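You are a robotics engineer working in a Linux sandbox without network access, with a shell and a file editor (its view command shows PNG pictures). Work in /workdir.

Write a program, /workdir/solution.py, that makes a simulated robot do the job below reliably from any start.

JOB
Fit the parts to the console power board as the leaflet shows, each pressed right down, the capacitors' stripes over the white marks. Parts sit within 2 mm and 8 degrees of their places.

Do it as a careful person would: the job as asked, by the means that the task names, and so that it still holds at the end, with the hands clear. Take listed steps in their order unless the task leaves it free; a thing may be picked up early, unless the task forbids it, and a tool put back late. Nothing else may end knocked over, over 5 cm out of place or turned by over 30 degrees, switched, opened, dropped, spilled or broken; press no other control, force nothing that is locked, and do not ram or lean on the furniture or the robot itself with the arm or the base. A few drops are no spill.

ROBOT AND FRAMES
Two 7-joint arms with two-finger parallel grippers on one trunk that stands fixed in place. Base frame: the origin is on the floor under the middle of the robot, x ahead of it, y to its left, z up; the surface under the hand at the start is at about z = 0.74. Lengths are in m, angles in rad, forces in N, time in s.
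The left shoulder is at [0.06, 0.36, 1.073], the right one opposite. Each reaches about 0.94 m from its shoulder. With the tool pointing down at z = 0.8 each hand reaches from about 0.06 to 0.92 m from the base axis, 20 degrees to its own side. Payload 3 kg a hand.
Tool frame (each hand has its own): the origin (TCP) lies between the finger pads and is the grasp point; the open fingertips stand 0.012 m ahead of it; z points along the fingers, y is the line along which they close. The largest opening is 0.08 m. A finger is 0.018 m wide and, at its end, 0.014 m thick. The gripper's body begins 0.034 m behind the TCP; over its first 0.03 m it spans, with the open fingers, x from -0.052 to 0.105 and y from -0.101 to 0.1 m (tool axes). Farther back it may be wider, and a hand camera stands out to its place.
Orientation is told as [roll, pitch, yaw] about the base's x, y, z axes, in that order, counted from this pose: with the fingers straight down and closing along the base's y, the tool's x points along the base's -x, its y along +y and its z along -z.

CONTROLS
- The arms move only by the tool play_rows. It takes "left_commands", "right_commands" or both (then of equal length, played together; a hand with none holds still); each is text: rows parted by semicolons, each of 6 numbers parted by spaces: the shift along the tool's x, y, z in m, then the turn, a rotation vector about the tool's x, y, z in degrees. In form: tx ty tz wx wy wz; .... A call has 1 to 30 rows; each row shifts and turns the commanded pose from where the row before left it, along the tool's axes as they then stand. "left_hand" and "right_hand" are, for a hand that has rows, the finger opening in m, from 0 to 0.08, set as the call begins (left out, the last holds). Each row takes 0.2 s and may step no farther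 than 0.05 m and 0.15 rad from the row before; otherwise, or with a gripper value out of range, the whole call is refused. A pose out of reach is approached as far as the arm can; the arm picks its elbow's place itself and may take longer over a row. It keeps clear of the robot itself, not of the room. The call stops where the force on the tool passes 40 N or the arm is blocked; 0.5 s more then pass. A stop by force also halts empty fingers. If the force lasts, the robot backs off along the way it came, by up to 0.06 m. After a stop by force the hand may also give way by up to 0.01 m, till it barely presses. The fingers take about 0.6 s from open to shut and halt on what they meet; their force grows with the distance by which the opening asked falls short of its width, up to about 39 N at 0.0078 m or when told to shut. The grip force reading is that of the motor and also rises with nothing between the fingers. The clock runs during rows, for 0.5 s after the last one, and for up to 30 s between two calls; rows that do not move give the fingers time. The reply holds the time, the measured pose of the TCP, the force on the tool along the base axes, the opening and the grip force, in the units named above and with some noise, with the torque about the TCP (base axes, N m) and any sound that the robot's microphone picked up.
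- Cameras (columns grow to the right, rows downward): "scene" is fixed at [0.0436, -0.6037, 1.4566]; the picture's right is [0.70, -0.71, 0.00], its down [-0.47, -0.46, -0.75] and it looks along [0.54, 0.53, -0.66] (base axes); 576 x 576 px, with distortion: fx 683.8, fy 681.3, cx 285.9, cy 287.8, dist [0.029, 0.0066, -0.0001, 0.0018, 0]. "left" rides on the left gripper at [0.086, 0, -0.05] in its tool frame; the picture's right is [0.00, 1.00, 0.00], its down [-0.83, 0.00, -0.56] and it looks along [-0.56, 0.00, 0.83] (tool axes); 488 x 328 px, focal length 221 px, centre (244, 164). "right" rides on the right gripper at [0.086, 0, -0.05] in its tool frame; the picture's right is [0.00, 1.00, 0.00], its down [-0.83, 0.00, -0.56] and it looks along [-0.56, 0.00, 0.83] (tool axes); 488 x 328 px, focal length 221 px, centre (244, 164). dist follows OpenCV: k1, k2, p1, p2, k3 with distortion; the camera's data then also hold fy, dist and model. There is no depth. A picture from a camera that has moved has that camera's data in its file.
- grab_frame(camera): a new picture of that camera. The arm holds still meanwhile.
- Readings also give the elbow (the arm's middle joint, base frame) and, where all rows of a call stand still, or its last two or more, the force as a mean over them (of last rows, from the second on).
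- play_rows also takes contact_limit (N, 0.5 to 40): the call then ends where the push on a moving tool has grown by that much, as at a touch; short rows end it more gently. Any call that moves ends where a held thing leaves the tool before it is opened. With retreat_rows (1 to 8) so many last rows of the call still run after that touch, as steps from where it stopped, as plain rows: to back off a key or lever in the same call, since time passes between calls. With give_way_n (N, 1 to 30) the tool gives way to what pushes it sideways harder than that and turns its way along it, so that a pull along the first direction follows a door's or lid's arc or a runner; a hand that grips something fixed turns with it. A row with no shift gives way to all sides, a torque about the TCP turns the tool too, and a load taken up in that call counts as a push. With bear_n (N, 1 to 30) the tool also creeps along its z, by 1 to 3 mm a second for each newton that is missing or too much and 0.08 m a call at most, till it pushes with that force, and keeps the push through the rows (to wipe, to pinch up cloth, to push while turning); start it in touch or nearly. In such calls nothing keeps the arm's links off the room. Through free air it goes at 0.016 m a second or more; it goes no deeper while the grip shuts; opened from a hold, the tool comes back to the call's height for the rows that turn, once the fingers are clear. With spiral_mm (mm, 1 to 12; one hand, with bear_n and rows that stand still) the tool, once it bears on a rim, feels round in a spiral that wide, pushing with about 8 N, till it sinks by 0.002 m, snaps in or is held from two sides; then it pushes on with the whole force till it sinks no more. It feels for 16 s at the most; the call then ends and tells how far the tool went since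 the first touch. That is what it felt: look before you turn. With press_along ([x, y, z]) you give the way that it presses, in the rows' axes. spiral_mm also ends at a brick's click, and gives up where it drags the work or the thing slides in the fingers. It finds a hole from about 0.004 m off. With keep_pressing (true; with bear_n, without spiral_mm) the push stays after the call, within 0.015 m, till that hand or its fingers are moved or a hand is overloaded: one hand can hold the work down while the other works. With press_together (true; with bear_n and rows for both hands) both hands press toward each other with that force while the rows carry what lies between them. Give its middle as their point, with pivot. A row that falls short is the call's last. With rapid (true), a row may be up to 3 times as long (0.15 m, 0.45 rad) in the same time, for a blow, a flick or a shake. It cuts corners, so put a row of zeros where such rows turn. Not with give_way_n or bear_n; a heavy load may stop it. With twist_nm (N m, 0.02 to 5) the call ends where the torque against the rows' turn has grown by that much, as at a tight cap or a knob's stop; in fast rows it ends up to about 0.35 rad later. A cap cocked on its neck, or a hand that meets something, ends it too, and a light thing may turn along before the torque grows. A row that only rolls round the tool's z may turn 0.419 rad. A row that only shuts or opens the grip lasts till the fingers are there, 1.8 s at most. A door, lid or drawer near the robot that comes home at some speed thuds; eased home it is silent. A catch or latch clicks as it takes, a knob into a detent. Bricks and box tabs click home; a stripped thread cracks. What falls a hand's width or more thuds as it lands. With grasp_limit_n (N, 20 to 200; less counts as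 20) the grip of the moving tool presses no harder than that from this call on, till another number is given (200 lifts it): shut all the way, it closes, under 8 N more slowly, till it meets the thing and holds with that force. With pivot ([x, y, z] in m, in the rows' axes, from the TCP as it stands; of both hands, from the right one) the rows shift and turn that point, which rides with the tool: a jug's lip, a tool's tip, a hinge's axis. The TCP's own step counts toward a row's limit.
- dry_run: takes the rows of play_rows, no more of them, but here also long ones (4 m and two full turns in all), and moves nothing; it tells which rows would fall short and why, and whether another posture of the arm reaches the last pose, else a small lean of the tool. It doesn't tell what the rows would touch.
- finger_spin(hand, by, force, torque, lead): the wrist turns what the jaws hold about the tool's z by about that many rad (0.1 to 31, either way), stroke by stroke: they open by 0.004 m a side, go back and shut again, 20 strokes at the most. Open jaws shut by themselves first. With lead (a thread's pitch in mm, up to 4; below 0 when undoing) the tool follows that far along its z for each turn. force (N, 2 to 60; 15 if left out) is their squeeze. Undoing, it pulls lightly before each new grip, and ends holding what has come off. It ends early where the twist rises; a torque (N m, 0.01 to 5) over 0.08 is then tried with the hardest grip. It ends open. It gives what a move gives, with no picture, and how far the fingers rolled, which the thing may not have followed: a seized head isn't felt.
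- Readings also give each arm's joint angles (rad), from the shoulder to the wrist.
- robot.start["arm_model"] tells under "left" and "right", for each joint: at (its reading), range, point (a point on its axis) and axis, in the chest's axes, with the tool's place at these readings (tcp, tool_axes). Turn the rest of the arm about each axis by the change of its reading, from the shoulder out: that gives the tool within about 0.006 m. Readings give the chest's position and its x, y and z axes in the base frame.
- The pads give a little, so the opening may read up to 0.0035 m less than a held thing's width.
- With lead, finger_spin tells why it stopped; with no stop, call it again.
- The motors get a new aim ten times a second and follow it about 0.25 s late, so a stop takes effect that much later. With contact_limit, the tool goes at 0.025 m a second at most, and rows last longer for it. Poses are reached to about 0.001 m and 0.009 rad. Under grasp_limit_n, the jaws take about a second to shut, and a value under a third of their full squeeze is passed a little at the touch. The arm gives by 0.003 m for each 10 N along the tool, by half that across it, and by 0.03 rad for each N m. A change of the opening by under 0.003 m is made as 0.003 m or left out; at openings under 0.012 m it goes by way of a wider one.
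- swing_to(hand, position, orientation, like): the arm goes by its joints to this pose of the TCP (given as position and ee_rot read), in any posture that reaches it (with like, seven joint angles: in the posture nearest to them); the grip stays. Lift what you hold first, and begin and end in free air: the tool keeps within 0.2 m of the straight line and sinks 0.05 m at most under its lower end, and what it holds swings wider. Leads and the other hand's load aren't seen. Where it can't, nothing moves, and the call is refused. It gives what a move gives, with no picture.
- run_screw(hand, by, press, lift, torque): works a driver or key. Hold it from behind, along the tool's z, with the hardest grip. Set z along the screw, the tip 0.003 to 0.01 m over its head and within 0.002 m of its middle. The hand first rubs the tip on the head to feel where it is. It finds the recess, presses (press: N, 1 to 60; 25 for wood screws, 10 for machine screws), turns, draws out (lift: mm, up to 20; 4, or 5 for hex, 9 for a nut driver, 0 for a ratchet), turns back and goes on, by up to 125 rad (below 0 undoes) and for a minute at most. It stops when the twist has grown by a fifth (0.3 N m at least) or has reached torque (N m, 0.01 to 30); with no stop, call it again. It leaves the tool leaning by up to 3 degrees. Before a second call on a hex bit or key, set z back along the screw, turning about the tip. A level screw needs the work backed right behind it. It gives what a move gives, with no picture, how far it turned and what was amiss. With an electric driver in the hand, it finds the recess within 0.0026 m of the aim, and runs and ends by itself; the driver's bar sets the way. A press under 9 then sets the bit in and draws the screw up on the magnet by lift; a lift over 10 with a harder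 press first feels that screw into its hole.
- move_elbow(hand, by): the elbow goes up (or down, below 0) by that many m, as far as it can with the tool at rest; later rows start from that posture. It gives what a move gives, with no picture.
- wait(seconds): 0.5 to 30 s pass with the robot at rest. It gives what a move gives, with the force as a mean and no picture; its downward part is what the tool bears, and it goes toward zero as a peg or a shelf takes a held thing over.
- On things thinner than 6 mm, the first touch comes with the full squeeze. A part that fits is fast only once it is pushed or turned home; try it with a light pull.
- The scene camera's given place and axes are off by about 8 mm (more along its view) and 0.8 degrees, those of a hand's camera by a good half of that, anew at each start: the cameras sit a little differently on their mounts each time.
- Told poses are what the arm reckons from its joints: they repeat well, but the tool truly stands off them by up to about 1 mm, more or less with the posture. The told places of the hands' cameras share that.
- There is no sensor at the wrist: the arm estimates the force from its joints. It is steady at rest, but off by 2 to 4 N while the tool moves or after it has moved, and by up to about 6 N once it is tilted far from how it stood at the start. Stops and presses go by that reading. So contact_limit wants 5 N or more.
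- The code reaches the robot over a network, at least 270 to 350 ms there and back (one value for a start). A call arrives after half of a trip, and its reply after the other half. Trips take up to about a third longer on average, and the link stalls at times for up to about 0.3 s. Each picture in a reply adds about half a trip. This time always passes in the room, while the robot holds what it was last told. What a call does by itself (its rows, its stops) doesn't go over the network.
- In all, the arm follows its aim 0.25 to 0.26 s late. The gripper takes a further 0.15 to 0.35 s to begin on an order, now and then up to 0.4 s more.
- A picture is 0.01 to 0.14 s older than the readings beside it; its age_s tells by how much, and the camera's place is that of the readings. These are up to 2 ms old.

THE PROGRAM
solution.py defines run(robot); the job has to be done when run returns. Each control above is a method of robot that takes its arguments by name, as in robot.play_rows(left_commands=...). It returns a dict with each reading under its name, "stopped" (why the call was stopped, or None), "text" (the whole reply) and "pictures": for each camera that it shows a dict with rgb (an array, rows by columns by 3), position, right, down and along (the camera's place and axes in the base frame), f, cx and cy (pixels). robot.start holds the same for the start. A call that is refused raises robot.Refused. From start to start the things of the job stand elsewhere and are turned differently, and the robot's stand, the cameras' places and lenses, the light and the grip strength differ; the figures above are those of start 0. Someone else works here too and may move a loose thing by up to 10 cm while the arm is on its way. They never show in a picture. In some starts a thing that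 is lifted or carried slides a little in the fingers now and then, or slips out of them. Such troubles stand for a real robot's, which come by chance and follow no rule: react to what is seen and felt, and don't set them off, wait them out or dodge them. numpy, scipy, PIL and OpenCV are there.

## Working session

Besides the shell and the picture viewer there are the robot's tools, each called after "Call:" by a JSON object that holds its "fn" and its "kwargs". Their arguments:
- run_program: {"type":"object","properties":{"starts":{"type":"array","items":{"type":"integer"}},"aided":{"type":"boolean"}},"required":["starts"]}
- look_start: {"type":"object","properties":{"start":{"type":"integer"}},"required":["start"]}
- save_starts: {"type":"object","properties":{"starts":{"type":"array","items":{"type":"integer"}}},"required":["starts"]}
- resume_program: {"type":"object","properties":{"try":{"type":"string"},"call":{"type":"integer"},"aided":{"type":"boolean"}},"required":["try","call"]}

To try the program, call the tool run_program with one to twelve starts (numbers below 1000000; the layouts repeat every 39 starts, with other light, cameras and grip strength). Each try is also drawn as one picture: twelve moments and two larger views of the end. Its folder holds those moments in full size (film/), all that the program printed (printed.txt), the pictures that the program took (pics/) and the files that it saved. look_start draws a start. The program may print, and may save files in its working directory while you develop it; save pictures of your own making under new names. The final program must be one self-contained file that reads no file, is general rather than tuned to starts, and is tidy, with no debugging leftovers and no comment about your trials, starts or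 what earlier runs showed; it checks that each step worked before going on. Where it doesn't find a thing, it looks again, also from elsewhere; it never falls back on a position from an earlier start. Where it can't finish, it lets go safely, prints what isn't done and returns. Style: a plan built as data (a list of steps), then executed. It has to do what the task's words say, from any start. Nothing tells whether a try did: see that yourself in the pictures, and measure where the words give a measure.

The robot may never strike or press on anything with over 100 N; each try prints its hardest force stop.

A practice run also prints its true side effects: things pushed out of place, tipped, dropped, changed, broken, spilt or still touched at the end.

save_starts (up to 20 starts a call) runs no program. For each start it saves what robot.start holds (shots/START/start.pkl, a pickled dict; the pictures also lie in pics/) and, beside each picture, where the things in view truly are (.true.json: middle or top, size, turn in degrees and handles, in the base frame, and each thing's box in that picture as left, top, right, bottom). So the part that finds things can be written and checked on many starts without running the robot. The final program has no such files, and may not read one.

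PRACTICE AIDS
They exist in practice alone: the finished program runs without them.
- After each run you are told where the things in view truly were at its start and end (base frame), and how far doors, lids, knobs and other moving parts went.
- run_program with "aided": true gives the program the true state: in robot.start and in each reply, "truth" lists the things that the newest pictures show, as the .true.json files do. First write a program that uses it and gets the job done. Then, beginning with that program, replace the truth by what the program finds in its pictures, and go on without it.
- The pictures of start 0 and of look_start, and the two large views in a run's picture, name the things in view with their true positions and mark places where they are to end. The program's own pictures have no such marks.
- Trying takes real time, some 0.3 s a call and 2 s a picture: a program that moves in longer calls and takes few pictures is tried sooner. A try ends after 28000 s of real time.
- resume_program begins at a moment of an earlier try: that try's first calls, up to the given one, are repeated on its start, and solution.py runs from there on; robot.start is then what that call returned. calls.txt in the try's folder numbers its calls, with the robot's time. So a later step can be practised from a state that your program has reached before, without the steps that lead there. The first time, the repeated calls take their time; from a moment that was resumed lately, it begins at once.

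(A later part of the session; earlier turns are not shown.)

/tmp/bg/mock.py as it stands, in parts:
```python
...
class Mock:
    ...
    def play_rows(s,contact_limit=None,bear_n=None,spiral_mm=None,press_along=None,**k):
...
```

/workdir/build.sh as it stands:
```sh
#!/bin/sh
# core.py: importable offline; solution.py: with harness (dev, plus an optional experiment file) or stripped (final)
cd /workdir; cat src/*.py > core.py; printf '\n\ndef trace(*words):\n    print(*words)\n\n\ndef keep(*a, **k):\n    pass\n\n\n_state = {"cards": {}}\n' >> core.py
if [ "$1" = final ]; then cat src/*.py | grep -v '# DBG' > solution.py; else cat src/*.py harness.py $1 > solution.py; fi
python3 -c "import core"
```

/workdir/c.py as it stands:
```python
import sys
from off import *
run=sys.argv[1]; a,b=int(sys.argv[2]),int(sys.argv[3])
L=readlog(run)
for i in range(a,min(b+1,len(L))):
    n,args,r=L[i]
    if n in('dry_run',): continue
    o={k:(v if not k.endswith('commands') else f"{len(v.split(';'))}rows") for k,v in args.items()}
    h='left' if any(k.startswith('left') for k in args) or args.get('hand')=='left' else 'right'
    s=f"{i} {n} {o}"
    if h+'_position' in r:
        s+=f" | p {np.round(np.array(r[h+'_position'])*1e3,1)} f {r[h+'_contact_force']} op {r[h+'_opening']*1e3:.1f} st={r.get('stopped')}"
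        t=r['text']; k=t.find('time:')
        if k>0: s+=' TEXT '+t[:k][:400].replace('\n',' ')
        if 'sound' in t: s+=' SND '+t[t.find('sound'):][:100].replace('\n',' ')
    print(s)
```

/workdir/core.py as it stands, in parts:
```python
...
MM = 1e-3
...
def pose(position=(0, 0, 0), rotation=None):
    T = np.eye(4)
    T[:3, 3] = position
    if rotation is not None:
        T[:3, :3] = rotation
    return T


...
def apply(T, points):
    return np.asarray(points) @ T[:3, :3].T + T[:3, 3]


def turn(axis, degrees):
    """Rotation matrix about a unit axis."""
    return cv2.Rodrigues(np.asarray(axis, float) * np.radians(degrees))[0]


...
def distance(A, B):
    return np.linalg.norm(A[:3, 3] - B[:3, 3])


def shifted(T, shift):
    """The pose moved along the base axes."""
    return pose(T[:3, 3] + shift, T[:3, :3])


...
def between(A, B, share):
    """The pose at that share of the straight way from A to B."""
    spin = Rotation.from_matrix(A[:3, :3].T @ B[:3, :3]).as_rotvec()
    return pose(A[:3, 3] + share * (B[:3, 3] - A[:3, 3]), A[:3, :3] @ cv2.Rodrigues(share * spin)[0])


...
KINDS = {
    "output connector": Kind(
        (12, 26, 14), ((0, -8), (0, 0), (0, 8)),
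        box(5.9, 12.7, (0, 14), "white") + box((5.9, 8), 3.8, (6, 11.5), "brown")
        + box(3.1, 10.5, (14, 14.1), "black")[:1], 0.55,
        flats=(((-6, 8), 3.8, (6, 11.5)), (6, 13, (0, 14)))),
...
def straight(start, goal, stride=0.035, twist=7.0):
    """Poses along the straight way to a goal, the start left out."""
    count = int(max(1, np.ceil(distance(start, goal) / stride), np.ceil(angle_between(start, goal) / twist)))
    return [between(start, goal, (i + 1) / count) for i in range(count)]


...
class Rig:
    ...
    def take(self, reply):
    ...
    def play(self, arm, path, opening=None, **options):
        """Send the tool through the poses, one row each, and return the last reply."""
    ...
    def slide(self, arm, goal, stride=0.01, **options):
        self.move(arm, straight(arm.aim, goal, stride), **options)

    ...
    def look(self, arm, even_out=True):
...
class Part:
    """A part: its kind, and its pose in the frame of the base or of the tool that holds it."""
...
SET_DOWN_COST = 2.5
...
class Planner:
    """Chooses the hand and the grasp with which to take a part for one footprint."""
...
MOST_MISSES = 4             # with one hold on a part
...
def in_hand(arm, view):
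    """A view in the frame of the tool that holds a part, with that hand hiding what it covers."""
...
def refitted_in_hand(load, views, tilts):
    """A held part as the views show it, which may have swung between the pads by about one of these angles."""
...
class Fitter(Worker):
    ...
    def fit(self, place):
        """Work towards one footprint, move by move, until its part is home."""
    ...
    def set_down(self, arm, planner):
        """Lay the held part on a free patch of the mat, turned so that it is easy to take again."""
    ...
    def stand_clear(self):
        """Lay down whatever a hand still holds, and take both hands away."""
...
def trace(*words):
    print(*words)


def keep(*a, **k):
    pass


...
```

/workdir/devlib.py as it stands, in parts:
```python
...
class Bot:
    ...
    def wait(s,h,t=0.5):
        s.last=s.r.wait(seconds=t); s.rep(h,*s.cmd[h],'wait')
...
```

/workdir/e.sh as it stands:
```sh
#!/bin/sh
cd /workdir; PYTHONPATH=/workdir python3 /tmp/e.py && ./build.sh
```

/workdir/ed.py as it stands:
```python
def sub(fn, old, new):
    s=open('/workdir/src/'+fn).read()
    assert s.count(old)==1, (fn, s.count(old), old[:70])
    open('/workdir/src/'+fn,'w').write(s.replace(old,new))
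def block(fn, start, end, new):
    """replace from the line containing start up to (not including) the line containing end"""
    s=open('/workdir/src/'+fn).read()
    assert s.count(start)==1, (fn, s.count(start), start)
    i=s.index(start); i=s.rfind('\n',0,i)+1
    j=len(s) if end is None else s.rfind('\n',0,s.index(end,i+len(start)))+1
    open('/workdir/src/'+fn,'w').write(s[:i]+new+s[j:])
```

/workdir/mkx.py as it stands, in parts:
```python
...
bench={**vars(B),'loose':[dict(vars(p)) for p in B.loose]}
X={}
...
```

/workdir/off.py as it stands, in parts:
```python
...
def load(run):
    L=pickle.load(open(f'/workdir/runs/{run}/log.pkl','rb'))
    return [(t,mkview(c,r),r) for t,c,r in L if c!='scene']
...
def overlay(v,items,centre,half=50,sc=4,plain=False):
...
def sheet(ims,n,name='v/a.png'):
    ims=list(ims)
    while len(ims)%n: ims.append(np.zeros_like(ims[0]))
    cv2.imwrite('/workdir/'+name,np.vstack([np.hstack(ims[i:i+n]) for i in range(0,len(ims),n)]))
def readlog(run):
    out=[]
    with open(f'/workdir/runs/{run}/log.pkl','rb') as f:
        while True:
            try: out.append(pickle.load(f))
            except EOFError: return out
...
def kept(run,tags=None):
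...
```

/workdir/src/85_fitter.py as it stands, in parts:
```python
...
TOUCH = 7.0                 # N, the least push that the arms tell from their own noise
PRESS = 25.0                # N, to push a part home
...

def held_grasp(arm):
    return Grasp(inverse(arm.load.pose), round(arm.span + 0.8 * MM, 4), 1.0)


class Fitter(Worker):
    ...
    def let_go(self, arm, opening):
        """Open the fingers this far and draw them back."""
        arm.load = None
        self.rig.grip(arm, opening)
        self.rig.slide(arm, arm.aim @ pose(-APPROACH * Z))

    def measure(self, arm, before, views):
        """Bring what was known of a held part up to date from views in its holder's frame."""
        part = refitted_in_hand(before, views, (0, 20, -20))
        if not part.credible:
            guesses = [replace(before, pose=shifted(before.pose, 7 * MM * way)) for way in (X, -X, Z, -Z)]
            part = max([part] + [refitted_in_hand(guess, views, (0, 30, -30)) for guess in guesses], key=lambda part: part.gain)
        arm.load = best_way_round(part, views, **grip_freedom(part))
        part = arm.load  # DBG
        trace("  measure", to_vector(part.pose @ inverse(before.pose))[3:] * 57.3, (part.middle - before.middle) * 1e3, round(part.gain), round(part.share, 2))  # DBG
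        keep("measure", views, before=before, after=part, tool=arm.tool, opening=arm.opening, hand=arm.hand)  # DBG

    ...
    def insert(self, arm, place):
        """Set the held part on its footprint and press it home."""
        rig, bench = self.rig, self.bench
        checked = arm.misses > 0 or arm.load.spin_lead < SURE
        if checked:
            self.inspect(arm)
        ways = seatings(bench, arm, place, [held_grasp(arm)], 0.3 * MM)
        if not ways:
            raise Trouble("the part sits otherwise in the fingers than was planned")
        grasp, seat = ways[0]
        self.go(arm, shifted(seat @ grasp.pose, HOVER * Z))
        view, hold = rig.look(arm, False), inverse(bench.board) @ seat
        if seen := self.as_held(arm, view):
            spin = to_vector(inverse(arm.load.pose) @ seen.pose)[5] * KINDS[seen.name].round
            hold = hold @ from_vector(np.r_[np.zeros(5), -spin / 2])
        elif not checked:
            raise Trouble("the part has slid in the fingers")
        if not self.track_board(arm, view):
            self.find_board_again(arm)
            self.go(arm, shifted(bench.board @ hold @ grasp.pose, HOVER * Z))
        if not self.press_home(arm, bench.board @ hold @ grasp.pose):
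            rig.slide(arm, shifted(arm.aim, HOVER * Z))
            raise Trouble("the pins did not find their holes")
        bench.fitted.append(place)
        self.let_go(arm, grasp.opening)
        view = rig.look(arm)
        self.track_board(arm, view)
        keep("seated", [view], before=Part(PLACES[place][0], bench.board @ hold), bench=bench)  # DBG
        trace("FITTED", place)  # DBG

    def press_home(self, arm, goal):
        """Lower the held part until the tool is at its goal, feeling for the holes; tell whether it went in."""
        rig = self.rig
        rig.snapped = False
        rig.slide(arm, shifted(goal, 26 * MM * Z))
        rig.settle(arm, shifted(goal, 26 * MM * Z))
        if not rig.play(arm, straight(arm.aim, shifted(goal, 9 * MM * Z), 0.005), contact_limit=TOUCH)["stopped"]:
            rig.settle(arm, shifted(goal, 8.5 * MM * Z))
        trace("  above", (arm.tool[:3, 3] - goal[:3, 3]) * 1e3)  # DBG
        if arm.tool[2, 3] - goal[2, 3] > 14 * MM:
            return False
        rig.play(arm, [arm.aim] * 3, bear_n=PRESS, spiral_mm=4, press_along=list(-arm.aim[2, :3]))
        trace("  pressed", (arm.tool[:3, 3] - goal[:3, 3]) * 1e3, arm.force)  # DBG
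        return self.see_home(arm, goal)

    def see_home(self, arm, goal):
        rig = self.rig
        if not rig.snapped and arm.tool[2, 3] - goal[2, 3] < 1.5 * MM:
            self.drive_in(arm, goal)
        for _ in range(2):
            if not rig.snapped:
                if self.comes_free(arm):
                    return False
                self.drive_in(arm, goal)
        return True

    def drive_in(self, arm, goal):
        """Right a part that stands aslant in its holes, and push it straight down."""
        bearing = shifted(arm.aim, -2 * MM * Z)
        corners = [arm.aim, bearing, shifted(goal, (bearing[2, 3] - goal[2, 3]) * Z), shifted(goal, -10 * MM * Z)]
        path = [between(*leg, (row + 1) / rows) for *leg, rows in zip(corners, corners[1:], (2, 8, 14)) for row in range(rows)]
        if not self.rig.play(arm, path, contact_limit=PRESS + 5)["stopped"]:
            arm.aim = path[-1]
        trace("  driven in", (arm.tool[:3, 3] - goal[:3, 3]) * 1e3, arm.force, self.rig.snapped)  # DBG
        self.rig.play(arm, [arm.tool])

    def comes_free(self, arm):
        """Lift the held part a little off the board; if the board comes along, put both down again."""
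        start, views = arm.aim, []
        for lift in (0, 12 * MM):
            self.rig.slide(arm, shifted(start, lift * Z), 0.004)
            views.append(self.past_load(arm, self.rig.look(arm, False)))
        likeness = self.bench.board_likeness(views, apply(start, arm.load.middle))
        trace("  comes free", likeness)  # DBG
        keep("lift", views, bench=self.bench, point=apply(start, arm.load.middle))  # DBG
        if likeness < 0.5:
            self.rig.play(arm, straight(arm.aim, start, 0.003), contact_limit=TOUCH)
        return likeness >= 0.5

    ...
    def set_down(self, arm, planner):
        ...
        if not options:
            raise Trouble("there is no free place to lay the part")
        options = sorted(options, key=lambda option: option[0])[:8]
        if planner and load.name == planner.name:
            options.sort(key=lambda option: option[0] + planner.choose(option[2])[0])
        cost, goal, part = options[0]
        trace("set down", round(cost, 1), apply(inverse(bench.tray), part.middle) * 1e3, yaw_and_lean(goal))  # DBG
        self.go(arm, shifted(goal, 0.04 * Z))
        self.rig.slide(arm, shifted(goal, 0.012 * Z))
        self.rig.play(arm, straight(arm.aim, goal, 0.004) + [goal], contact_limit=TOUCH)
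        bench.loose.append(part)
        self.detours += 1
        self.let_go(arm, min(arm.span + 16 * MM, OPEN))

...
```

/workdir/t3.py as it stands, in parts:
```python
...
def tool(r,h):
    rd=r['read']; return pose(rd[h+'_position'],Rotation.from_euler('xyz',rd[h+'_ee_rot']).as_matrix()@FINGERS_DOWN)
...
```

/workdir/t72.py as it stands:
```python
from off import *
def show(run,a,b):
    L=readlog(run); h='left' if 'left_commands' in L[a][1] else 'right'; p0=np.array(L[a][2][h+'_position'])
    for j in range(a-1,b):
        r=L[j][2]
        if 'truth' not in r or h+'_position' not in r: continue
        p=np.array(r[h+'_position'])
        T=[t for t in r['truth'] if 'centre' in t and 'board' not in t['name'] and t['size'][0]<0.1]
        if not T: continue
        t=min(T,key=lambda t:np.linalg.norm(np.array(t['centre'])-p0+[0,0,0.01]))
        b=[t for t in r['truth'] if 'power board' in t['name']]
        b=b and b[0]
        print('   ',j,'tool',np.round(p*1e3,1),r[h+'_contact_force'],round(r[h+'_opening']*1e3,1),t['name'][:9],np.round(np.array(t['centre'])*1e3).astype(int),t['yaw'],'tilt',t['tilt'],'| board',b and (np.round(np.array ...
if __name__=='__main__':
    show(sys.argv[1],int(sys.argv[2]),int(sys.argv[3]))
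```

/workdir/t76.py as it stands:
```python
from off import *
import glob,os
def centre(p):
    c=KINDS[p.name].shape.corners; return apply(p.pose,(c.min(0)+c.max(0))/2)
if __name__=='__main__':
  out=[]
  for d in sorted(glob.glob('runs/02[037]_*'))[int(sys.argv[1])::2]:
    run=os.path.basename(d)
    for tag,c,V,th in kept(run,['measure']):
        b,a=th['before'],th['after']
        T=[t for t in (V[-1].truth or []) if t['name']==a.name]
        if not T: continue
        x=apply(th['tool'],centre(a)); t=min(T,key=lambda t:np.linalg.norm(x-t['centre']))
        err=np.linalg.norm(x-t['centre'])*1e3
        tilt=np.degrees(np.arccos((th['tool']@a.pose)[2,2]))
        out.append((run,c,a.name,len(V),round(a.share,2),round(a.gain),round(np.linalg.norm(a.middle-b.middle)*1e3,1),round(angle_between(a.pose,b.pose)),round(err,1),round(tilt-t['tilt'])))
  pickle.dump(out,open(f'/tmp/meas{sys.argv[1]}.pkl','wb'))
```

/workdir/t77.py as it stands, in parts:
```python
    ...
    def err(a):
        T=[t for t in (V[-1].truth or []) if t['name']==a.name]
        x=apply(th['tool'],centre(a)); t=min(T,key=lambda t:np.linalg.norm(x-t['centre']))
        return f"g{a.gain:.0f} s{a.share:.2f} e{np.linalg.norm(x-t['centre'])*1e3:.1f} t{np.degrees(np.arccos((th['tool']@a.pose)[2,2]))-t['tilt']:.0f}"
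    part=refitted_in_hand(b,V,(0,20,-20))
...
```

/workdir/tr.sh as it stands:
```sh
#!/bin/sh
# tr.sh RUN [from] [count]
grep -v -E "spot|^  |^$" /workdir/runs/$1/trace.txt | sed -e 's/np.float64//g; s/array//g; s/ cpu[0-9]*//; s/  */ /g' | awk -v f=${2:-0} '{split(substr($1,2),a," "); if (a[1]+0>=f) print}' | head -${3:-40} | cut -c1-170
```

Call:
{"fn": "resume_program", "kwargs": {"try": "027_start72", "call": 502, "aided": true}}

```text
start 72: the program ran to its end; ended at 1520 s after 313 calls; force stops 0; side effects: none; picture: runs/029_start72/film.png
truly, at the start (base frame, m): mains connector middle [0.352, 0.118, 0.757], turned 132.0 degrees; disc varistor middle [0.415, 0.23, 0.763], turned -90.0 degrees; film capacitor middle [0.535, -0.278, 0.753], turned 3.0 degrees; copper choke middle [0.385, -0.065, 0.758], turned 131.0 degrees; bridge rectifier middle [0.415, -0.15, 0.763], turned 90.0 degrees; large capacitor middle [0.499, 0.195, 0.759], turned -105.0 degrees; large capacitor middle [0.465, -0.186, 0.76], turned -97.0 degrees; transistor heat sink middle [0.328, 0.232, 0.756], turned -145.0 degrees; transformer middle [0.628, -0.272, 0.762], turned 36.0 degrees; small capacitor middle [0.579, 0.245, 0.756], turned 1.0 degrees; small capacitor middle [0.555, -0.15, 0.766], turned -90.0 degrees; small capacitor middle [0.38, 0.184, 0.756], turned 14.0 degrees; output connector middle [0.454, -0.305, 0.755], turned -72.0 degrees; leaflet middle [0.732, -0.006, 0.873], turned -89.0 degrees; console power board middle [0.515, 0.01, 0.757], turned -90.0 degrees; green job tray middle [0.475, 0.01, 0.767], turned -90.0 degrees
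truly, at the end (base frame, m): mains connector middle [0.481, 0.105, 0.771], turned -91.0 degrees; disc varistor middle [0.519, 0.098, 0.772], turned -91.0 degrees; film capacitor middle [0.555, 0.096, 0.772], turned -91.0 degrees; copper choke middle [0.552, 0.052, 0.775], turned -91.0 degrees; bridge rectifier middle [0.516, 0.052, 0.772], turned -91.0 degrees; large capacitor middle [0.48, 0.025, 0.781], turned -91.0 degrees; large capacitor middle [0.481, 0.063, 0.781], turned -91.0 degrees; transistor heat sink middle [0.557, -0.004, 0.779], turned -91.0 degrees; transformer middle [0.509, -0.017, 0.777], turned -91.0 degrees; small capacitor middle [0.48, -0.059, 0.775], turned -91.0 degrees; small capacitor middle [0.514, -0.06, 0.775], turned -91.0 degrees; small capacitor middle [0.549, -0.06, 0.776], turned -91.0 degrees; output connector middle [0.513, -0.092, 0.77], turned -91.0 degrees; white parts box inner wall middle [0.422, -0.7, 0.741], turned to 0.0 degrees (shut 90.0, open 0.0); white parts box wall top middle [0.422, -0.725, 0.741], turned to -0.0 degrees (shut 90.0, open 0.0); white parts box left front ear middle [0.531, -0.748, 0.741], turned to -0.0 degrees (shut 90.0, open 0.0)
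truly, parts that move: white parts box inner wall turns from 90 (shut) to 0 (open) degrees: 0 at the start, 0 to 0 on the way, 0 at the end; white parts box wall top turns from 90 (shut) to 0 (open) degrees: -0 at the start, -0 to -0 on the way, -0 at the end; white parts box left front ear turns from 90 (shut) to 0 (open) degrees: -0 at the start, -0 to -0 on the way, -0 at the end
```

```bash
cd /workdir; ./tr.sh $(ls runs | tail -1) 0 400 | grep -E "start|free|driven|snapped|AMISS|pressed|TROUBLE|FITTED|slide|Error|board again" | cut -c1-110
```

```text
[3 870s] start [ 7.18 -0.36 -1.94] [4.9 4. 5. ]
[7 874s] comes free 0.04287209062286061
[8 876s] free False
[9 882s] driven in [ 0.68 -1.26 -3.54] [ 2.8 -1.2 15.9] False
[10 883s] snapped False
[59 976s] slide 4.5 [-2.16 0.41 3.63] [-0.23 1.84 -2.69] 0.44
[59 976s] AMISS C6 0 0 14
[63 992s] pressed [ 0.36 -0.6 -0.07] [-0.9 1.9 0.2]
[66 997s] FITTED C6
[107 1078s] slide 1.0 [ 2.37 0.27 -1.47] [0.11 0.96 0.22] 0.51
[107 1078s] AMISS Q1 0 0 8
[112 1100s] pressed [ 2.49 -0.8 6.74] [-1.2 1.2 0.9]
[116 1103s] comes free 0.8084668812516563
[118 1105s] slide 1.3 [ 1.26 0.37 -1.31] [-0.04 0.61 0.17] 0.39
[118 1105s] AMISS Q1 0 6 0
[124 1124s] pressed [ 1.19 -6.4 -0.46] [-2.4 2.5 2.2]
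[127 1128s] FITTED Q1
[189 1257s] slide 1.4 [-1.42 -0.12 0.4 ] [-0.26 2.3 1.34] 0.47
[189 1257s] AMISS C2 0 0 -12
[193 1279s] pressed [ 1.68 -2.35 4.58] [-0.5 7.9 9.6]
[197 1283s] comes free 0.7894014661822601
[199 1285s] slide 4.1 [-1.48 -0.25 -1. ] [-0.31 1.62 -2.04] 0.45
[199 1285s] AMISS C2 0 9 0
[206 1310s] pressed [1.48 1.35 4.68] [-3.5 1.4 12.6]
[210 1314s] comes free 0.8380384867126862
[212 1316s] slide 4.3 [-1.78 -0.14 -0.87] [-0.2 2.28 -2.49] 0.43
[212 1316s] AMISS C2 -5 0 5
[218 1340s] pressed [-1.52 -0.45 4.08] [-2.1 -0.8 7.3]
[222 1344s] comes free 0.7537052878381314
[224 1346s] slide 4.3 [-0.97 -0.22 -1.45] [-0.18 4.32 -2.09] 0.46
[224 1346s] AMISS C2 0 3 -7
[231 1371s] pressed [-1.42 -1.15 3.68] [ 1.9 -2.2 8.8]
[235 1375s] comes free 0.7675227791281901
[237 1377s] slide 5.6 [-1.44 -0.19 -1.81] [-0.03 2.76 -2.89] 0.44
[238 1379s] TROUBLE the pins did not find their holes
[251 1401s] slide 1.4 [-1.94 -0.12 0.77] [0.04 2.59 0.38] 0.46
[258 1417s] pressed [ 1.36 0.15 -0.42] [ 1. -0.8 2.1]
[261 1421s] FITTED C2
[301 1496s] slide 2.1 [-0.98 0.36 -0.29] [ 0.12 -0.53 0.87] 0.47
[301 1496s] AMISS C3 0 0 9
[308 1511s] pressed [ 0.38 -2.8 -1. ] [-0.3 2.3 -0.1]
[311 1515s] FITTED C3
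```

```bash
cd /workdir && export OMP_NUM_THREADS=1 OPENBLAS_NUM_THREADS=1; python3 t72.py 029_start72 5 14 2>&1 | cut -c1-170; python3 c.py 029_start72 5 13 | cut -c1-200; python3 - <<'E'
from off import *
L=readlog('029_start72')
for j in (60,66,127,261,311):
    r=L[j][2]; print(j,[(t['name'][:9],t['centre'],t['tilt'],t['yaw']) for t in r.get('truth',[]) if 'small' in t['name'] and abs(t['centre'][0]-0.549)<0.005])
E
```

```text
Traceback (most recent call last):
  File "/workdir/t72.py", line 15, in <module>
    show(sys.argv[1],int(sys.argv[2]),int(sys.argv[3]))
    ~~~~^^^^^^^^^^^^^^^^^^^^^^^^^^^^^^^^^^^^^^^^^^^^^^^
  File "/workdir/t72.py", line 3, in show
    L=readlog(run); h='left' if 'left_commands' in L[a][1] else 'right'; p0=np.array(L[a][2][h+'_position'])
                                                                                     ~~~~~~~^^^^^^^^^^^^^^^
KeyError: 'right_position'
5 grab_frame {'camera': 'right'}
6 play_rows {'right_commands': '5rows'} | p [556.  -59.  797.2] f [0.3, 2.8, -1.2] op 15.1 st=None
7 grab_frame {'camera': 'right'}
8 play_rows {'right_commands': '5rows', 'contact_limit': 7.0} | p [556.3 -59.3 788.8] f [1.8, 0.8, 3.7] op 15.1 st=None
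9 play_rows {'right_commands': '24rows', 'contact_limit': 30.0} | p [552.1 -59.  787.1] f [2.8, -1.2, 15.9] op 15.1 st=None
10 play_rows {'right_commands': '1rows'} | p [551.  -59.4 787.1] f [3.8, 3.1, 0.9] op 15.1 st=None
11 play_rows {'right_commands': '5rows', 'right_hand': 0.0251} | p [550.6 -59.4 785.6] f [-0.2, 2.1, 0.4] op 25.1 st=None
12 play_rows {'right_commands': '6rows'} | p [549.2 -60.3 828.9] f [-0.3, 0.5, -1.5] op 25.1 st=None
13 swing_to {'hand': 'right', 'position': [np.float64(0.5487560158966439), np.float64(-0.06056204088072904), np.float64(0.858612447841004)], 'orientation': [0, 0, 0]} | p [548.9 -60.5 858.7] f [-0.9, 
60 []
66 [('small cap', [0.549, -0.06, 0.776], 6, -91.0)]
127 [('small cap', [0.549, -0.06, 0.776], 6, -91.0)]
261 [('small cap', [0.549, -0.06, 0.776], 6, -91.0)]
311 [('small cap', [0.549, -0.06, 0.776], 6, -91.0)]
```

```bash
cd /workdir && export OMP_NUM_THREADS=1 OPENBLAS_NUM_THREADS=1; python3 t72.py 029_start72 4 14 2>&1 | cut -c1-170; python3 t72.py 029_start72 124 128 | cut -c1-170
```

```text
    3 tool [558.6 -58.1 788.7] [4.9, 4.0, 5.0] 15.1 small cap [555 -58 777] -88.0 tilt 15 | board (array([515,  10, 757]), -90.0, 0) False
    4 tool [558.5 -58.2 788.7] [4.6, 3.8, 5.2] 15.1 small cap [555 -58 777] -88.0 tilt 15 | board (array([515,  10, 757]), -90.0, 0) False
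    6 tool [556.  -59.  797.2] [0.3, 2.8, -1.2] 15.1 small cap [552 -59 786] -89.0 tilt 15 | board (array([513,  10, 762]), -91.0, 3) False
    8 tool [556.3 -59.3 788.8] [1.8, 0.8, 3.7] 15.1 small cap [553 -59 777] -89.0 tilt 15 | board (array([514,   9, 757]), -91.0, 0) False
    9 tool [552.1 -59.  787.1] [2.8, -1.2, 15.9] 15.1 small cap [550 -59 776] -88.0 tilt 7 | board (array([514,   9, 757]), -91.0, 0) False
    10 tool [551.  -59.4 787.1] [3.8, 3.1, 0.9] 15.1 small cap [549 -60 776] -89.0 tilt 6 | board (array([513,   9, 757]), -91.0, 0) False
    11 tool [550.6 -59.4 785.6] [-0.2, 2.1, 0.4] 25.1 small cap [549 -60 776] -91.0 tilt 6 | board (array([513,   9, 757]), -91.0, 0) False
    12 tool [549.2 -60.3 828.9] [-0.3, 0.5, -1.5] 25.1 small cap [549 -60 776] -91.0 tilt 6 | board (array([513,   9, 757]), -91.0, 0) False
    13 tool [548.9 -60.5 858.7] [-0.9, 1.0, -0.8] 25.1 small cap [549 -60 776] -91.0 tilt 6 | board (array([513,   9, 757]), -91.0, 0) False
    123 tool [555.4   2.1 800.3] [0.1, 0.1, -0.3] 15.7 transisto [555   2 787] -91.0 tilt 0 | board (array([513,   9, 757]), -91.0, 0) False
    124 tool [556.7  -3.6 791.6] [-2.4, 2.5, 2.2] 15.7 transisto [557  -4 779] -91.0 tilt 0 | board (array([513,   9, 757]), -91.0, 0) True
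    125 tool [556.7  -3.6 791.6] [-1.4, 1.8, -0.5] 26.7 transisto [557  -4 779] -91.0 tilt 0 | board (array([513,   9, 757]), -91.0, 0) False
    126 tool [557.2  -3.5 836.2] [-0.6, 0.3, -0.2] 26.7 transisto [557  -4 779] -91.0 tilt 0 | board (array([513,   9, 757]), -91.0, 0) False
```

```bash
cd /workdir && cat > /tmp/e.py <<'E'
from ed import *
block('85_fitter.py','''        return self.see_home(arm, goal)''','    def comes_free(','''        return self.see_home(arm, goal)

    def see_home(self, arm, goal):
        """After a press that may have gone wrong, either get the part home (True) or draw it off the board (False)."""
        if not self.rig.snapped and arm.tool[2, 3] - goal[2, 3] < 1.5 * MM:
            self.drive_in(arm, goal, 0.0)
        for sway in (3 * MM, 5 * MM):
            if not self.rig.snapped:
                if self.comes_free(arm):
                    return False
                self.drive_in(arm, goal, sway)
        return True

    def drive_in(self, arm, goal, sway):
        """Right a part that stands aslant in its holes, push it straight down and rock it round by so much."""
        bearing, deep = shifted(arm.aim, -2 * MM * Z), shifted(goal, -9 * MM * Z)
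        corners = [arm.aim, bearing, shifted(goal, (bearing[2, 3] - goal[2, 3]) * Z), deep]
        path = [between(*leg, (row + 1) / rows) for *leg, rows in zip(corners, corners[1:], (2, 5, 8)) for row in range(rows)]
        path += [shifted(deep, sway * turn(Z, angle) @ X) for angle in range(0, 361, 30)] + [deep] * 2
        if not self.rig.play(arm, path, contact_limit=PRESS + 10)["stopped"]:
            arm.aim = deep
        trace("  driven in", (arm.tool[:3, 3] - goal[:3, 3]) * 1e3, arm.force, self.rig.snapped)  # DBG
        self.rig.play(arm, [arm.tool])

''')
sub('85_fitter.py','''        bench.fitted.append(place)
        self.let_go(arm, grasp.opening)
''','''        bench.fitted.append(place)
        self.let_go(arm, grasp.opening)
        if not rig.snapped:
            print(f"The part on {place} holds fast, but was not heard to snap home.")
''')
E
./e.sh; cat > xb.py <<'E'
def experiment(fitter, X):
    arm, rig = X["arm"], fitter.rig
    rig.robot.play_rows(**{arm.hand + "_commands": "0 0 -0.0105 0 0 0"})
    rig.take(rig.robot.wait(seconds=0.5)); arm.aim = arm.tool
    trace("start", (arm.tool[:3, 3] - X["goal"][:3, 3]) * 1e3, arm.force)
    trace("free", fitter.comes_free(arm))
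    fitter.drive_in(arm, shifted(X["goal"], (0.0015, 0.001, -0.002)), 0.003)
    trace("snapped", rig.snapped)
    with suppress(Trouble):
        fitter.let_go(arm, arm.span + 0.01)
E
export OMP_NUM_THREADS=1 OPENBLAS_NUM_THREADS=1; python3 mkx.py 027_start72 502 xb.py load && ./build.sh xr.py
```

```text
(no output)
```

Call:
{"fn": "resume_program", "kwargs": {"try": "027_start72", "call": 502, "aided": true}}

```text
start 72: the program ran to its end; ended at 889 s after 12 calls; force stops 0; side effects: none; picture: runs/030_start72/film.png
truly, at the start (base frame, m): mains connector middle [0.352, 0.118, 0.757], turned 132.0 degrees; disc varistor middle [0.415, 0.23, 0.763], turned -90.0 degrees; film capacitor middle [0.535, -0.278, 0.753], turned 3.0 degrees; copper choke middle [0.385, -0.065, 0.758], turned 131.0 degrees; bridge rectifier middle [0.415, -0.15, 0.763], turned 90.0 degrees; large capacitor middle [0.499, 0.195, 0.759], turned -105.0 degrees; large capacitor middle [0.465, -0.186, 0.76], turned -97.0 degrees; transistor heat sink middle [0.328, 0.232, 0.756], turned -145.0 degrees; transformer middle [0.628, -0.272, 0.762], turned 36.0 degrees; small capacitor middle [0.579, 0.245, 0.756], turned 1.0 degrees; small capacitor middle [0.555, -0.15, 0.766], turned -90.0 degrees; small capacitor middle [0.38, 0.184, 0.756], turned 14.0 degrees; output connector middle [0.454, -0.305, 0.755], turned -72.0 degrees; leaflet middle [0.732, -0.006, 0.873], turned -89.0 degrees; console power board middle [0.515, 0.01, 0.757], turned -90.0 degrees; green job tray middle [0.475, 0.01, 0.767], turned -90.0 degrees
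truly, at the end (base frame, m): mains connector middle [0.481, 0.106, 0.771], turned -91.0 degrees; disc varistor middle [0.518, 0.099, 0.772], turned -91.0 degrees; film capacitor middle [0.554, 0.097, 0.772], turned -91.0 degrees; copper choke middle [0.552, 0.053, 0.775], turned -91.0 degrees; bridge rectifier middle [0.516, 0.053, 0.772], turned -91.0 degrees; large capacitor middle [0.499, 0.195, 0.759], turned -104.0 degrees; large capacitor middle [0.464, -0.186, 0.759], turned -71.0 degrees; transistor heat sink middle [0.328, 0.232, 0.756], turned -145.0 degrees; transformer middle [0.509, -0.017, 0.777], turned -91.0 degrees; small capacitor middle [0.579, 0.245, 0.756], turned 1.0 degrees; small capacitor middle [0.514, -0.059, 0.775], turned -91.0 degrees; small capacitor middle [0.55, -0.059, 0.776], turned -91.0 degrees; output connector middle [0.514, -0.091, 0.77], turned -91.0 degrees; console power board middle [0.513, 0.009, 0.757], turned -91.0 degrees; green job tray middle [0.475, 0.01, 0.767], turned -90.0 degrees; leaflet middle [0.732, -0.006, 0.873], turned -89.0 degrees
```

```bash
cd /workdir && export OMP_NUM_THREADS=1 OPENBLAS_NUM_THREADS=1; R=$(ls runs | tail -1); ./tr.sh $R 0 40 | cut -c1-110; python3 t72.py $R 4 13 2>&1 | cut -c1-170
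```

```text
[3 870s] start [ 7.18 -0.36 -1.94] [4.9 4. 5. ]
[7 874s] comes free 0.029077841655915978
[8 876s] free False
[9 883s] driven in [-0.12 -2.06 -1.94] [-1.3 -4.5 19. ] False
[10 884s] snapped False
[12 889s] end
    3 tool [558.6 -58.1 788.7] [4.9, 4.0, 5.0] 15.1 small cap [555 -58 777] -88.0 tilt 15 | board (array([515,  10, 757]), -90.0, 0) False
    4 tool [558.5 -58.2 788.7] [4.6, 3.8, 5.2] 15.1 small cap [555 -58 777] -88.0 tilt 15 | board (array([515,  10, 757]), -90.0, 0) False
    6 tool [555.8 -58.8 797.6] [-0.1, 2.4, -1.4] 15.1 small cap [552 -59 786] -88.0 tilt 15 | board (array([513,  10, 763]), -91.0, 3) False
    8 tool [556.  -59.5 788.8] [-1.2, -0.8, 2.7] 15.1 small cap [552 -60 777] -89.0 tilt 15 | board (array([514,   9, 757]), -91.0, 0) False
    9 tool [552.8 -58.8 786.7] [-1.3, -4.5, 19.0] 15.1 small cap [551 -59 776] -90.0 tilt 9 | board (array([513,   9, 757]), -91.0, 0) False
    10 tool [552.3 -59.1 786.8] [3.9, 2.5, 1.4] 15.4 small cap [550 -59 776] -90.0 tilt 9 | board (array([513,   9, 757]), -91.0, 0) False
    11 tool [551.8 -59.3 785. ] [-2.5, -0.5, 0.2] 25.1 small cap [550 -59 776] -91.0 tilt 9 | board (array([513,   9, 757]), -91.0, 0) False
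    12 tool [549.7 -60.  827.6] [-0.5, -0.1, -0.3] 25.1 small cap [550 -59 776] -91.0 tilt 9 | board (array([513,   9, 757]), -91.0, 0) False
```

```bash
cd /workdir && cat > xb.py <<'E'
def experiment(fitter, X):
    arm, rig = X["arm"], fitter.rig
    rig.robot.play_rows(**{arm.hand + "_commands": "0 0 -0.0105 0 0 0"})
    rig.take(rig.robot.wait(seconds=0.5)); arm.aim = arm.tool
    trace("start", (arm.tool[:3, 3] - X["goal"][:3, 3]) * 1e3, arm.force)
    for sway in (0.003, 0.005, 0.005):
        if not rig.snapped:
            trace("free", fitter.comes_free(arm))
            fitter.drive_in(arm, shifted(X["goal"], (0.0, 0.0, -0.002)), sway)
    trace("snapped", rig.snapped)
    with suppress(Trouble):
        fitter.let_go(arm, arm.span + 0.01)
E
export OMP_NUM_THREADS=1 OPENBLAS_NUM_THREADS=1; python3 mkx.py 027_start72 502 xb.py load && ./build.sh xr.py
```

```text
(no output)
```

Call:
{"fn": "resume_program", "kwargs": {"try": "027_start72", "call": 502, "aided": true}}

```text
start 72: the program ran to its end; ended at 889 s after 12 calls; force stops 0; side effects: none; picture: runs/031_start72/film.png
truly, at the start (base frame, m): mains connector middle [0.352, 0.118, 0.757], turned 132.0 degrees; disc varistor middle [0.415, 0.23, 0.763], turned -90.0 degrees; film capacitor middle [0.535, -0.278, 0.753], turned 3.0 degrees; copper choke middle [0.385, -0.065, 0.758], turned 131.0 degrees; bridge rectifier middle [0.415, -0.15, 0.763], turned 90.0 degrees; large capacitor middle [0.499, 0.195, 0.759], turned -105.0 degrees; large capacitor middle [0.465, -0.186, 0.76], turned -97.0 degrees; transistor heat sink middle [0.328, 0.232, 0.756], turned -145.0 degrees; transformer middle [0.628, -0.272, 0.762], turned 36.0 degrees; small capacitor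 middle [0.579, 0.245, 0.756], turned 1.0 degrees; small capacitor middle [0.555, -0.15, 0.766], turned -90.0 degrees; small capacitor middle [0.38, 0.184, 0.756], turned 14.0 degrees; output connector middle [0.454, -0.305, 0.755], turned -72.0 degrees; leaflet middle [0.732, -0.006, 0.873], turned -89.0 degrees; console power board middle [0.515, 0.01, 0.757], turned -90.0 degrees; green job tray middle [0.475, 0.01, 0.767], turned -90.0 degrees
truly, at the end (base frame, m): mains connector middle [0.481, 0.106, 0.771], turned -91.0 degrees; disc varistor middle [0.519, 0.099, 0.772], turned -91.0 degrees; film capacitor middle [0.555, 0.097, 0.772], turned -91.0 degrees; copper choke middle [0.552, 0.053, 0.775], turned -91.0 degrees; bridge rectifier middle [0.516, 0.053, 0.772], turned -91.0 degrees; large capacitor middle [0.499, 0.194, 0.759], turned -104.0 degrees; large capacitor middle [0.464, -0.186, 0.759], turned -71.0 degrees; transistor heat sink middle [0.328, 0.232, 0.756], turned -145.0 degrees; transformer middle [0.509, -0.017, 0.777], turned -91.0 degrees; small capacitor middle [0.579, 0.245, 0.756], turned 1.0 degrees; small capacitor middle [0.515, -0.059, 0.775], turned -91.0 degrees; small capacitor middle [0.549, -0.059, 0.775], turned -91.0 degrees; output connector middle [0.515, -0.091, 0.77], turned -91.0 degrees; console power board middle [0.514, 0.009, 0.757], turned -91.0 degrees; green job tray middle [0.475, 0.01, 0.767], turned -90.0 degrees; leaflet middle [0.732, -0.006, 0.873], turned -89.0 degrees
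```

```bash
cd /workdir && export OMP_NUM_THREADS=1 OPENBLAS_NUM_THREADS=1; R=$(ls runs | tail -1); ./tr.sh $R 0 40 | cut -c1-110; python3 t72.py $R 8 23 2>&1 | cut -c1-170
```

```text
[3 870s] start [ 7.18 -0.36 -1.94] [4.9 4. 5. ]
[7 874s] comes free 0.04287209062286061
[8 876s] free False
[9 883s] reply: None ['heard: snap']
[9 883s] driven in [-1.12 -1.06 -2.84] [-2.4 -3.1 17.4] True
[10 884s] snapped True
[12 889s] end
    8 tool [556.3 -59.3 788.8] [1.8, 0.8, 3.7] 15.1 small cap [553 -59 777] -89.0 tilt 15 | board (array([514,   9, 757]), -91.0, 0) False
    9 tool [550.3 -58.8 785.8] [-2.4, -3.1, 17.4] 15.1 small cap [549 -59 775] -90.0 tilt 2 | board (array([514,   9, 757]), -91.0, 0) True
    10 tool [550.1 -58.8 785.9] [5.5, 1.9, 1.4] 15.1 small cap [549 -59 775] -90.0 tilt 1 | board (array([514,   9, 757]), -91.0, 0) False
    11 tool [549.4 -58.9 784.3] [-2.2, -0.2, 0.0] 25.1 small cap [549 -59 775] -91.0 tilt 1 | board (array([514,   9, 757]), -91.0, 0) False
    12 tool [547.5 -60.  827.5] [-0.6, -0.4, -0.4] 25.1 small cap [549 -59 775] -91.0 tilt 1 | board (array([514,   9, 757]), -91.0, 0) False
Traceback (most recent call last):
  File "/workdir/t72.py", line 15, in <module>
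    show(sys.argv[1],int(sys.argv[2]),int(sys.argv[3]))
    ~~~~^^^^^^^^^^^^^^^^^^^^^^^^^^^^^^^^^^^^^^^^^^^^^^^
  File "/workdir/t72.py", line 5, in show
    r=L[j][2]
      ~^^^
IndexError: list index out of range
```

```bash
cd /workdir && cat > xb.py <<'E'
def experiment(fitter, X):
    arm, rig = X["arm"], fitter.rig
    keep("own", [in_hand(arm, rig.look(arm, False))], tool=arm.tool)
    arm.misses = MOST_MISSES
    fitter.set_down(arm, Planner(fitter.bench, fitter.arms, "Q1", SET_DOWN_COST))
    fitter.fit("Q1")
    fitter.stand_clear()
E
export OMP_NUM_THREADS=1 OPENBLAS_NUM_THREADS=1; python3 mkx.py 027_start40 626 xb.py load && ./build.sh xr.py
```

```text
(no output)
```

Call:
{"fn": "resume_program", "kwargs": {"try": "027_start40", "call": 626, "aided": true}}

```text
start 40: the program ran to its end; ended at 1287 s after 7 calls; force stops 0; side effects: power sink is still touched; picture: runs/032_start40/film.png
truly, at the start (base frame, m): mains connector middle [0.356, 0.172, 0.751], turned 176.0 degrees; disc varistor middle [0.465, 0.23, 0.763], turned -90.0 degrees; film capacitor middle [0.656, -0.219, 0.753], turned 146.0 degrees; copper choke middle [0.432, 0.057, 0.758], turned 20.0 degrees; bridge rectifier middle [0.465, -0.15, 0.763], turned 90.0 degrees; large capacitor middle [0.494, 0.165, 0.759], turned -5.0 degrees; large capacitor middle [0.567, -0.292, 0.759], turned -56.0 degrees; transistor heat sink middle [0.393, 0.224, 0.756], turned 156.0 degrees; transformer middle [0.396, -0.173, 0.765], turned -141.0 degrees; small capacitor middle [0.604, 0.202, 0.756], turned -87.0 degrees; small capacitor middle [0.605, -0.18, 0.756], turned 15.0 degrees; small capacitor middle [0.461, 0.123, 0.756], turned 53.0 degrees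; output connector middle [0.457, -0.298, 0.755], turned -161.0 degrees; leaflet middle [0.78, 0.01, 0.873], turned -90.0 degrees; console power board middle [0.565, 0.01, 0.757], turned -90.0 degrees; green job tray middle [0.525, 0.01, 0.767], turned -90.0 degrees
truly, at the end (base frame, m): mains connector middle [0.531, 0.106, 0.77], turned -90.0 degrees; disc varistor middle [0.569, 0.1, 0.772], turned -90.0 degrees; film capacitor middle [0.605, 0.098, 0.772], turned -90.0 degrees; copper choke middle [0.603, 0.054, 0.775], turned -90.0 degrees; bridge rectifier middle [0.567, 0.054, 0.772], turned -90.0 degrees; large capacitor middle [0.495, 0.165, 0.759], turned -5.0 degrees; large capacitor middle [0.567, -0.293, 0.759], turned -57.0 degrees; transistor heat sink middle [0.541, 0.297, 0.764], turned 91.0 degrees; transformer middle [0.561, -0.016, 0.777], turned -90.0 degrees; small capacitor middle [0.532, -0.058, 0.775], turned -90.0 degrees; small capacitor middle [0.601, -0.058, 0.775], turned -90.0 degrees; small capacitor middle [0.567, -0.058, 0.775], turned -90.0 degrees; output connector middle [0.567, -0.09, 0.77], turned -90.0 degrees; green job tray middle [0.525, 0.01, 0.767], turned -90.0 degrees; console power board middle [0.565, 0.01, 0.757], turned -90.0 degrees; white parts box inner wall middle [0.472, -0.699, 0.741], turned to 0.0 degrees (shut 90.0, open 0.0)
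truly, parts that move: white parts box inner wall turns from 90 (shut) to 0 (open) degrees: 0 at the start, 0 to 0 on the way, 0 at the end; white parts box wall top turns from 90 (shut) to 0 (open) degrees: -0 at the start, -0 to -0 on the way, -0 at the end; white parts box front wall turns from 90 (shut) to 0 (open) degrees: -0 at the start, -0 to -0 on the way, -0 at the end
the {arm.hand} arm fell short of its goal")
<run_path>.Trouble: the left arm fell short of its goal
```

```bash
cd /workdir && export OMP_NUM_THREADS=1 OPENBLAS_NUM_THREADS=1; R=$(ls runs | tail -1); ./tr.sh $R 0 400 | grep -v -E "mark|settle|spin|ends" | head -30| cut -c1-130; cat > t78.py <<'E'
from t76 import *
own=kept(sys.argv[1],['own'])[0][2][0]
K=kept('027_start40',['measure'])
first=[k for k in K if k[1]==607][0]
for call in (607,626):
    tag,c,V,th=[k for k in K if k[1]==call][0]
    b=first[3]['before']
    def err(a):
        T=[t for t in (V[-1].truth or []) if t['name']==a.name]
        x=apply(th['tool'],centre(a)); t=min(T,key=lambda t:np.linalg.norm(x-t['centre']))
        return f"g{a.gain:.0f} s{a.share:.2f} e{np.linalg.norm(x-t['centre'])*1e3:.1f} t{np.degrees(np.arccos((th['tool']@a.pose)[2,2]))-t['tilt']:.0f}"
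    guesses=[replace(b,pose=shifted(b.pose,step*MM*turn(Y,a)@X)) for step in (7,14) for a in range(0,360,60 if step<10 else 45)]
    for W in (V+[own],[own]):
        part=refitted_in_hand(b,W,(0,20,-20))
        R=sorted([refitted_in_hand(g,W,(0,30,-30)) for g in guesses],key=lambda p:-p.gain)
        print(call,len(W),'narrow',err(part),'| wide',[err(p) for p in R[:5]])
sheet([overlay(own,[(KINDS[b.name].shape,p.pose)],b.middle,80,3) for p in (b,R[0])],2)
E
python3 t78.py $R
```

```text
[2 1274s] set down 2.2 [-290. 20. 9.] ((0.0), ([ 0. , 0.35, -0. ]))
[7 1287s] Traceback (most recent call last):
<run_path>.Trouble: the left arm fell short of its goal
[7 1287s] end
607 3 narrow g110 s0.11 e12.7 t-25 | wide ['g246 s0.38 e0.9 t0', 'g245 s0.38 e0.9 t-0', 'g244 s0.38 e0.9 t-0', 'g244 s0.39 e0.9 t1', 'g145 s0.13 e25.3 t-38']
607 1 narrow g147 s0.27 e3.8 t8 | wide ['g343 s0.47 e2.2 t-2', 'g341 s0.50 e1.3 t1', 'g340 s0.50 e1.2 t1', 'g337 s0.46 e2.1 t-2', 'g273 s0.34 e2.4 t-7']
626 3 narrow g127 s0.12 e13.6 t-30 | wide ['g223 s0.34 e0.9 t-1', 'g223 s0.34 e0.9 t-2', 'g155 s0.15 e15.1 t-36', 'g150 s0.14 e14.3 t-35', 'g146 s0.14 e13.2 t-38']
626 1 narrow g147 s0.27 e3.4 t8 | wide ['g343 s0.47 e1.8 t-2', 'g341 s0.50 e1.1 t0', 'g340 s0.50 e1.0 t0', 'g337 s0.46 e1.7 t-3', 'g273 s0.34 e1.9 t-8']
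```

```bash
cd /workdir && cat > /tmp/e.py <<'E'
from ed import *
block('85_fitter.py','''        if not part.credible:
            guesses =''','''        arm.load = best_way_round''','''        slid = np.linalg.norm(part.middle - before.middle) > 4 * MM or part.pose[:3, 2] @ before.pose[:3, 2] < 0.99
        if slid or arm.misses or not part.credible:
            views = [*views, in_hand(arm, self.rig.look(arm, False))]
            part = sought_in_hand(before, views)
''')
sub('85_fitter.py','''def held_grasp(arm):''','''def sought_in_hand(load, views):
    """A held part as the views show it, which may have slid any way between the pads."""
    shifts = [reach * MM * turn(Y, angle) @ X for reach, step in ((0, 360), (7, 60), (14, 45)) for angle in range(0, 360, step)]
    options = [refitted_in_hand(replace(load, pose=shifted(load.pose, shift)), views, (0, 30, -30)) for shift in shifts]
    return max(options, key=lambda part: part.gain * (1 - 10 * np.linalg.norm(part.middle - load.middle)))


def held_grasp(arm):''')
sub('85_fitter.py','''        self.rig.slide(arm, shifted(goal, 0.012 * Z))
        self.rig.play(arm, straight(arm.aim, goal, 0.004) + [goal], contact_limit=TOUCH)
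''','''        for _ in range(2):
            if distance(arm.tool, goal) > 5 * MM:
                self.rig.play(arm, straight(arm.aim, goal, 0.004) + [goal], contact_limit=TOUCH)
''')
E
./e.sh; cat > xb.py <<'E'
def experiment(fitter, X):
    arm, rig = X["arm"], fitter.rig
    arm.misses = MOST_MISSES
    fitter.fit("Q1")
    fitter.stand_clear()
E
export OMP_NUM_THREADS=1 OPENBLAS_NUM_THREADS=1; python3 mkx.py 027_start40 626 xb.py load && ./build.sh xr.py
```

```text
(no output)
```

Call:
{"fn": "resume_program", "kwargs": {"try": "027_start40", "call": 626, "aided": true}}

```text
start 40: the program ran to its end; ended at 1387 s after 60 calls; force stops 0; side effects: none; picture: runs/033_start40/film.png
truly, at the start (base frame, m): mains connector middle [0.356, 0.172, 0.751], turned 176.0 degrees; disc varistor middle [0.465, 0.23, 0.763], turned -90.0 degrees; film capacitor middle [0.656, -0.219, 0.753], turned 146.0 degrees; copper choke middle [0.432, 0.057, 0.758], turned 20.0 degrees; bridge rectifier middle [0.465, -0.15, 0.763], turned 90.0 degrees; large capacitor middle [0.494, 0.165, 0.759], turned -5.0 degrees; large capacitor middle [0.567, -0.292, 0.759], turned -56.0 degrees; transistor heat sink middle [0.393, 0.224, 0.756], turned 156.0 degrees; transformer middle [0.396, -0.173, 0.765], turned -141.0 degrees; small capacitor middle [0.604, 0.202, 0.756], turned -87.0 degrees; small capacitor middle [0.605, -0.18, 0.756], turned 15.0 degrees; small capacitor middle [0.461, 0.123, 0.756], turned 53.0 degrees; output connector middle [0.457, -0.298, 0.755], turned -161.0 degrees; leaflet middle [0.78, 0.01, 0.873], turned -90.0 degrees; console power board middle [0.565, 0.01, 0.757], turned -90.0 degrees; green job tray middle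 [0.525, 0.01, 0.767], turned -90.0 degrees
truly, at the end (base frame, m): mains connector middle [0.531, 0.106, 0.77], turned -90.0 degrees; disc varistor middle [0.569, 0.1, 0.772], turned -90.0 degrees; film capacitor middle [0.605, 0.098, 0.772], turned -90.0 degrees; copper choke middle [0.603, 0.054, 0.775], turned -90.0 degrees; bridge rectifier middle [0.567, 0.054, 0.772], turned -90.0 degrees; large capacitor middle [0.495, 0.165, 0.759], turned -5.0 degrees; large capacitor middle [0.567, -0.293, 0.759], turned -57.0 degrees; transistor heat sink middle [0.609, -0.002, 0.779], turned -90.0 degrees; transformer middle [0.561, -0.016, 0.777], turned -90.0 degrees; small capacitor middle [0.532, -0.058, 0.775], turned -90.0 degrees; small capacitor middle [0.601, -0.058, 0.775], turned -90.0 degrees; small capacitor middle [0.567, -0.058, 0.775], turned -90.0 degrees; output connector middle [0.567, -0.09, 0.77], turned -90.0 degrees; white parts box inner wall middle [0.472, -0.699, 0.741], turned to 0.0 degrees (shut 90.0, open 0.0); white parts box wall top middle [0.472, -0.725, 0.741], turned to -0.0 degrees (shut 90.0, open 0.0); white parts box front wall middle [0.472, -0.751, 0.741], turned to -0.0 degrees (shut 90.0, open 0.0)
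truly, parts that move: white parts box inner wall turns from 90 (shut) to 0 (open) degrees: 0 at the start, 0 to 0 on the way, 0 at the end; white parts box wall top turns from 90 (shut) to 0 (open) degrees: -0 at the start, -0 to -0 on the way, -0 at the end; white parts box front wall turns from 90 (shut) to 0 (open) degrees: -0 at the start, -0 to -0 on the way, -0 at the end; white parts box right front ear turns from 90 (shut) to 0 (open) degrees: -0 at the start, -0 to -0 on the way, -0 at the end
```

```bash
cd /workdir && export OMP_NUM_THREADS=1 OPENBLAS_NUM_THREADS=1; R=$(ls runs | tail -1); ./tr.sh $R 0 400 | grep -v -E "mark|settle|spin|ends" | head -30| cut -c1-130; cat > xb.py <<'E'
def experiment(fitter, X):
    arm, rig = X["arm"], fitter.rig
    arm.load = Part(**X["before"])
    arm.misses = 1
    fitter.fit("Q1")
    fitter.stand_clear()
E
python3 mkx.py 027_start40 626 xb.py load && ./build.sh xr.py
```

```text
[1 1274s] set down 2.2 [-290. 20. 9.] ((0.0), ([ 0. , 0.35, -0. ]))
[6 1287s] reply: stopped in row 6 (left hand): the force on the tool changed by as much as was asked; the commanded pose now li []
[7 1288s] reply: stopped in row 2 (left hand): the force on the tool changed by as much as was asked; the commanded pose now li []
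[15 1302s] review transistor heat sink [537.52 296.16 754.57] [0. 1. 0.02] 451 0.39 False 708
[15 1302s] fetch Q1 0.2 left (([ 0. , 10.5, 6.5]), ([-0., -1., -0.]), (0.97), (0.049999999999999996))
[18 1313s] hover [-0.35 0.51 -0.03] 0.3 558 0.54
[20 1317s] close in [ 0.05 0.65 -0.71]
[23 1322s] grip 35.0 of 36.0
[24 1323s] draw out [ 0.5 -0.6 -1.1] -0.2 4.3
[25 1325s] meet [ 0. -60. 85.]
[33 1337s] measure [ 0.08 2.58 -0.02] [ 0.96 -0.03 -1.49] 208 0.25
[33 1337s] hand over [ 0. 3.5 30.5] [-1. 0. 0.] 1.0
[38 1345s] close in [ 0.32 0.05 -0.39]
[39 1347s] grip 35.3 of 36.0
[47 1363s] slide 0.0 [ 1.26 0.06 -1.07] [0.02 0.19 0.02] 0.25
[47 1363s] board moved [ 0.32 0.45 -0.11] 3
[53 1371s] above [-0.17 0. 8.17]
[54 1375s] reply: stopped in row 3 (right hand): it sank and bears again, or is held from two sides; the commanded pose is now t [
[54 1375s] pressed [ 1.63 0.3 -0.33] [-0.1 0.5 2.1]
[57 1379s] board moved [-0.11 -0.08 0.07] 2
[57 1379s] FITTED Q1
[60 1387s] end
```

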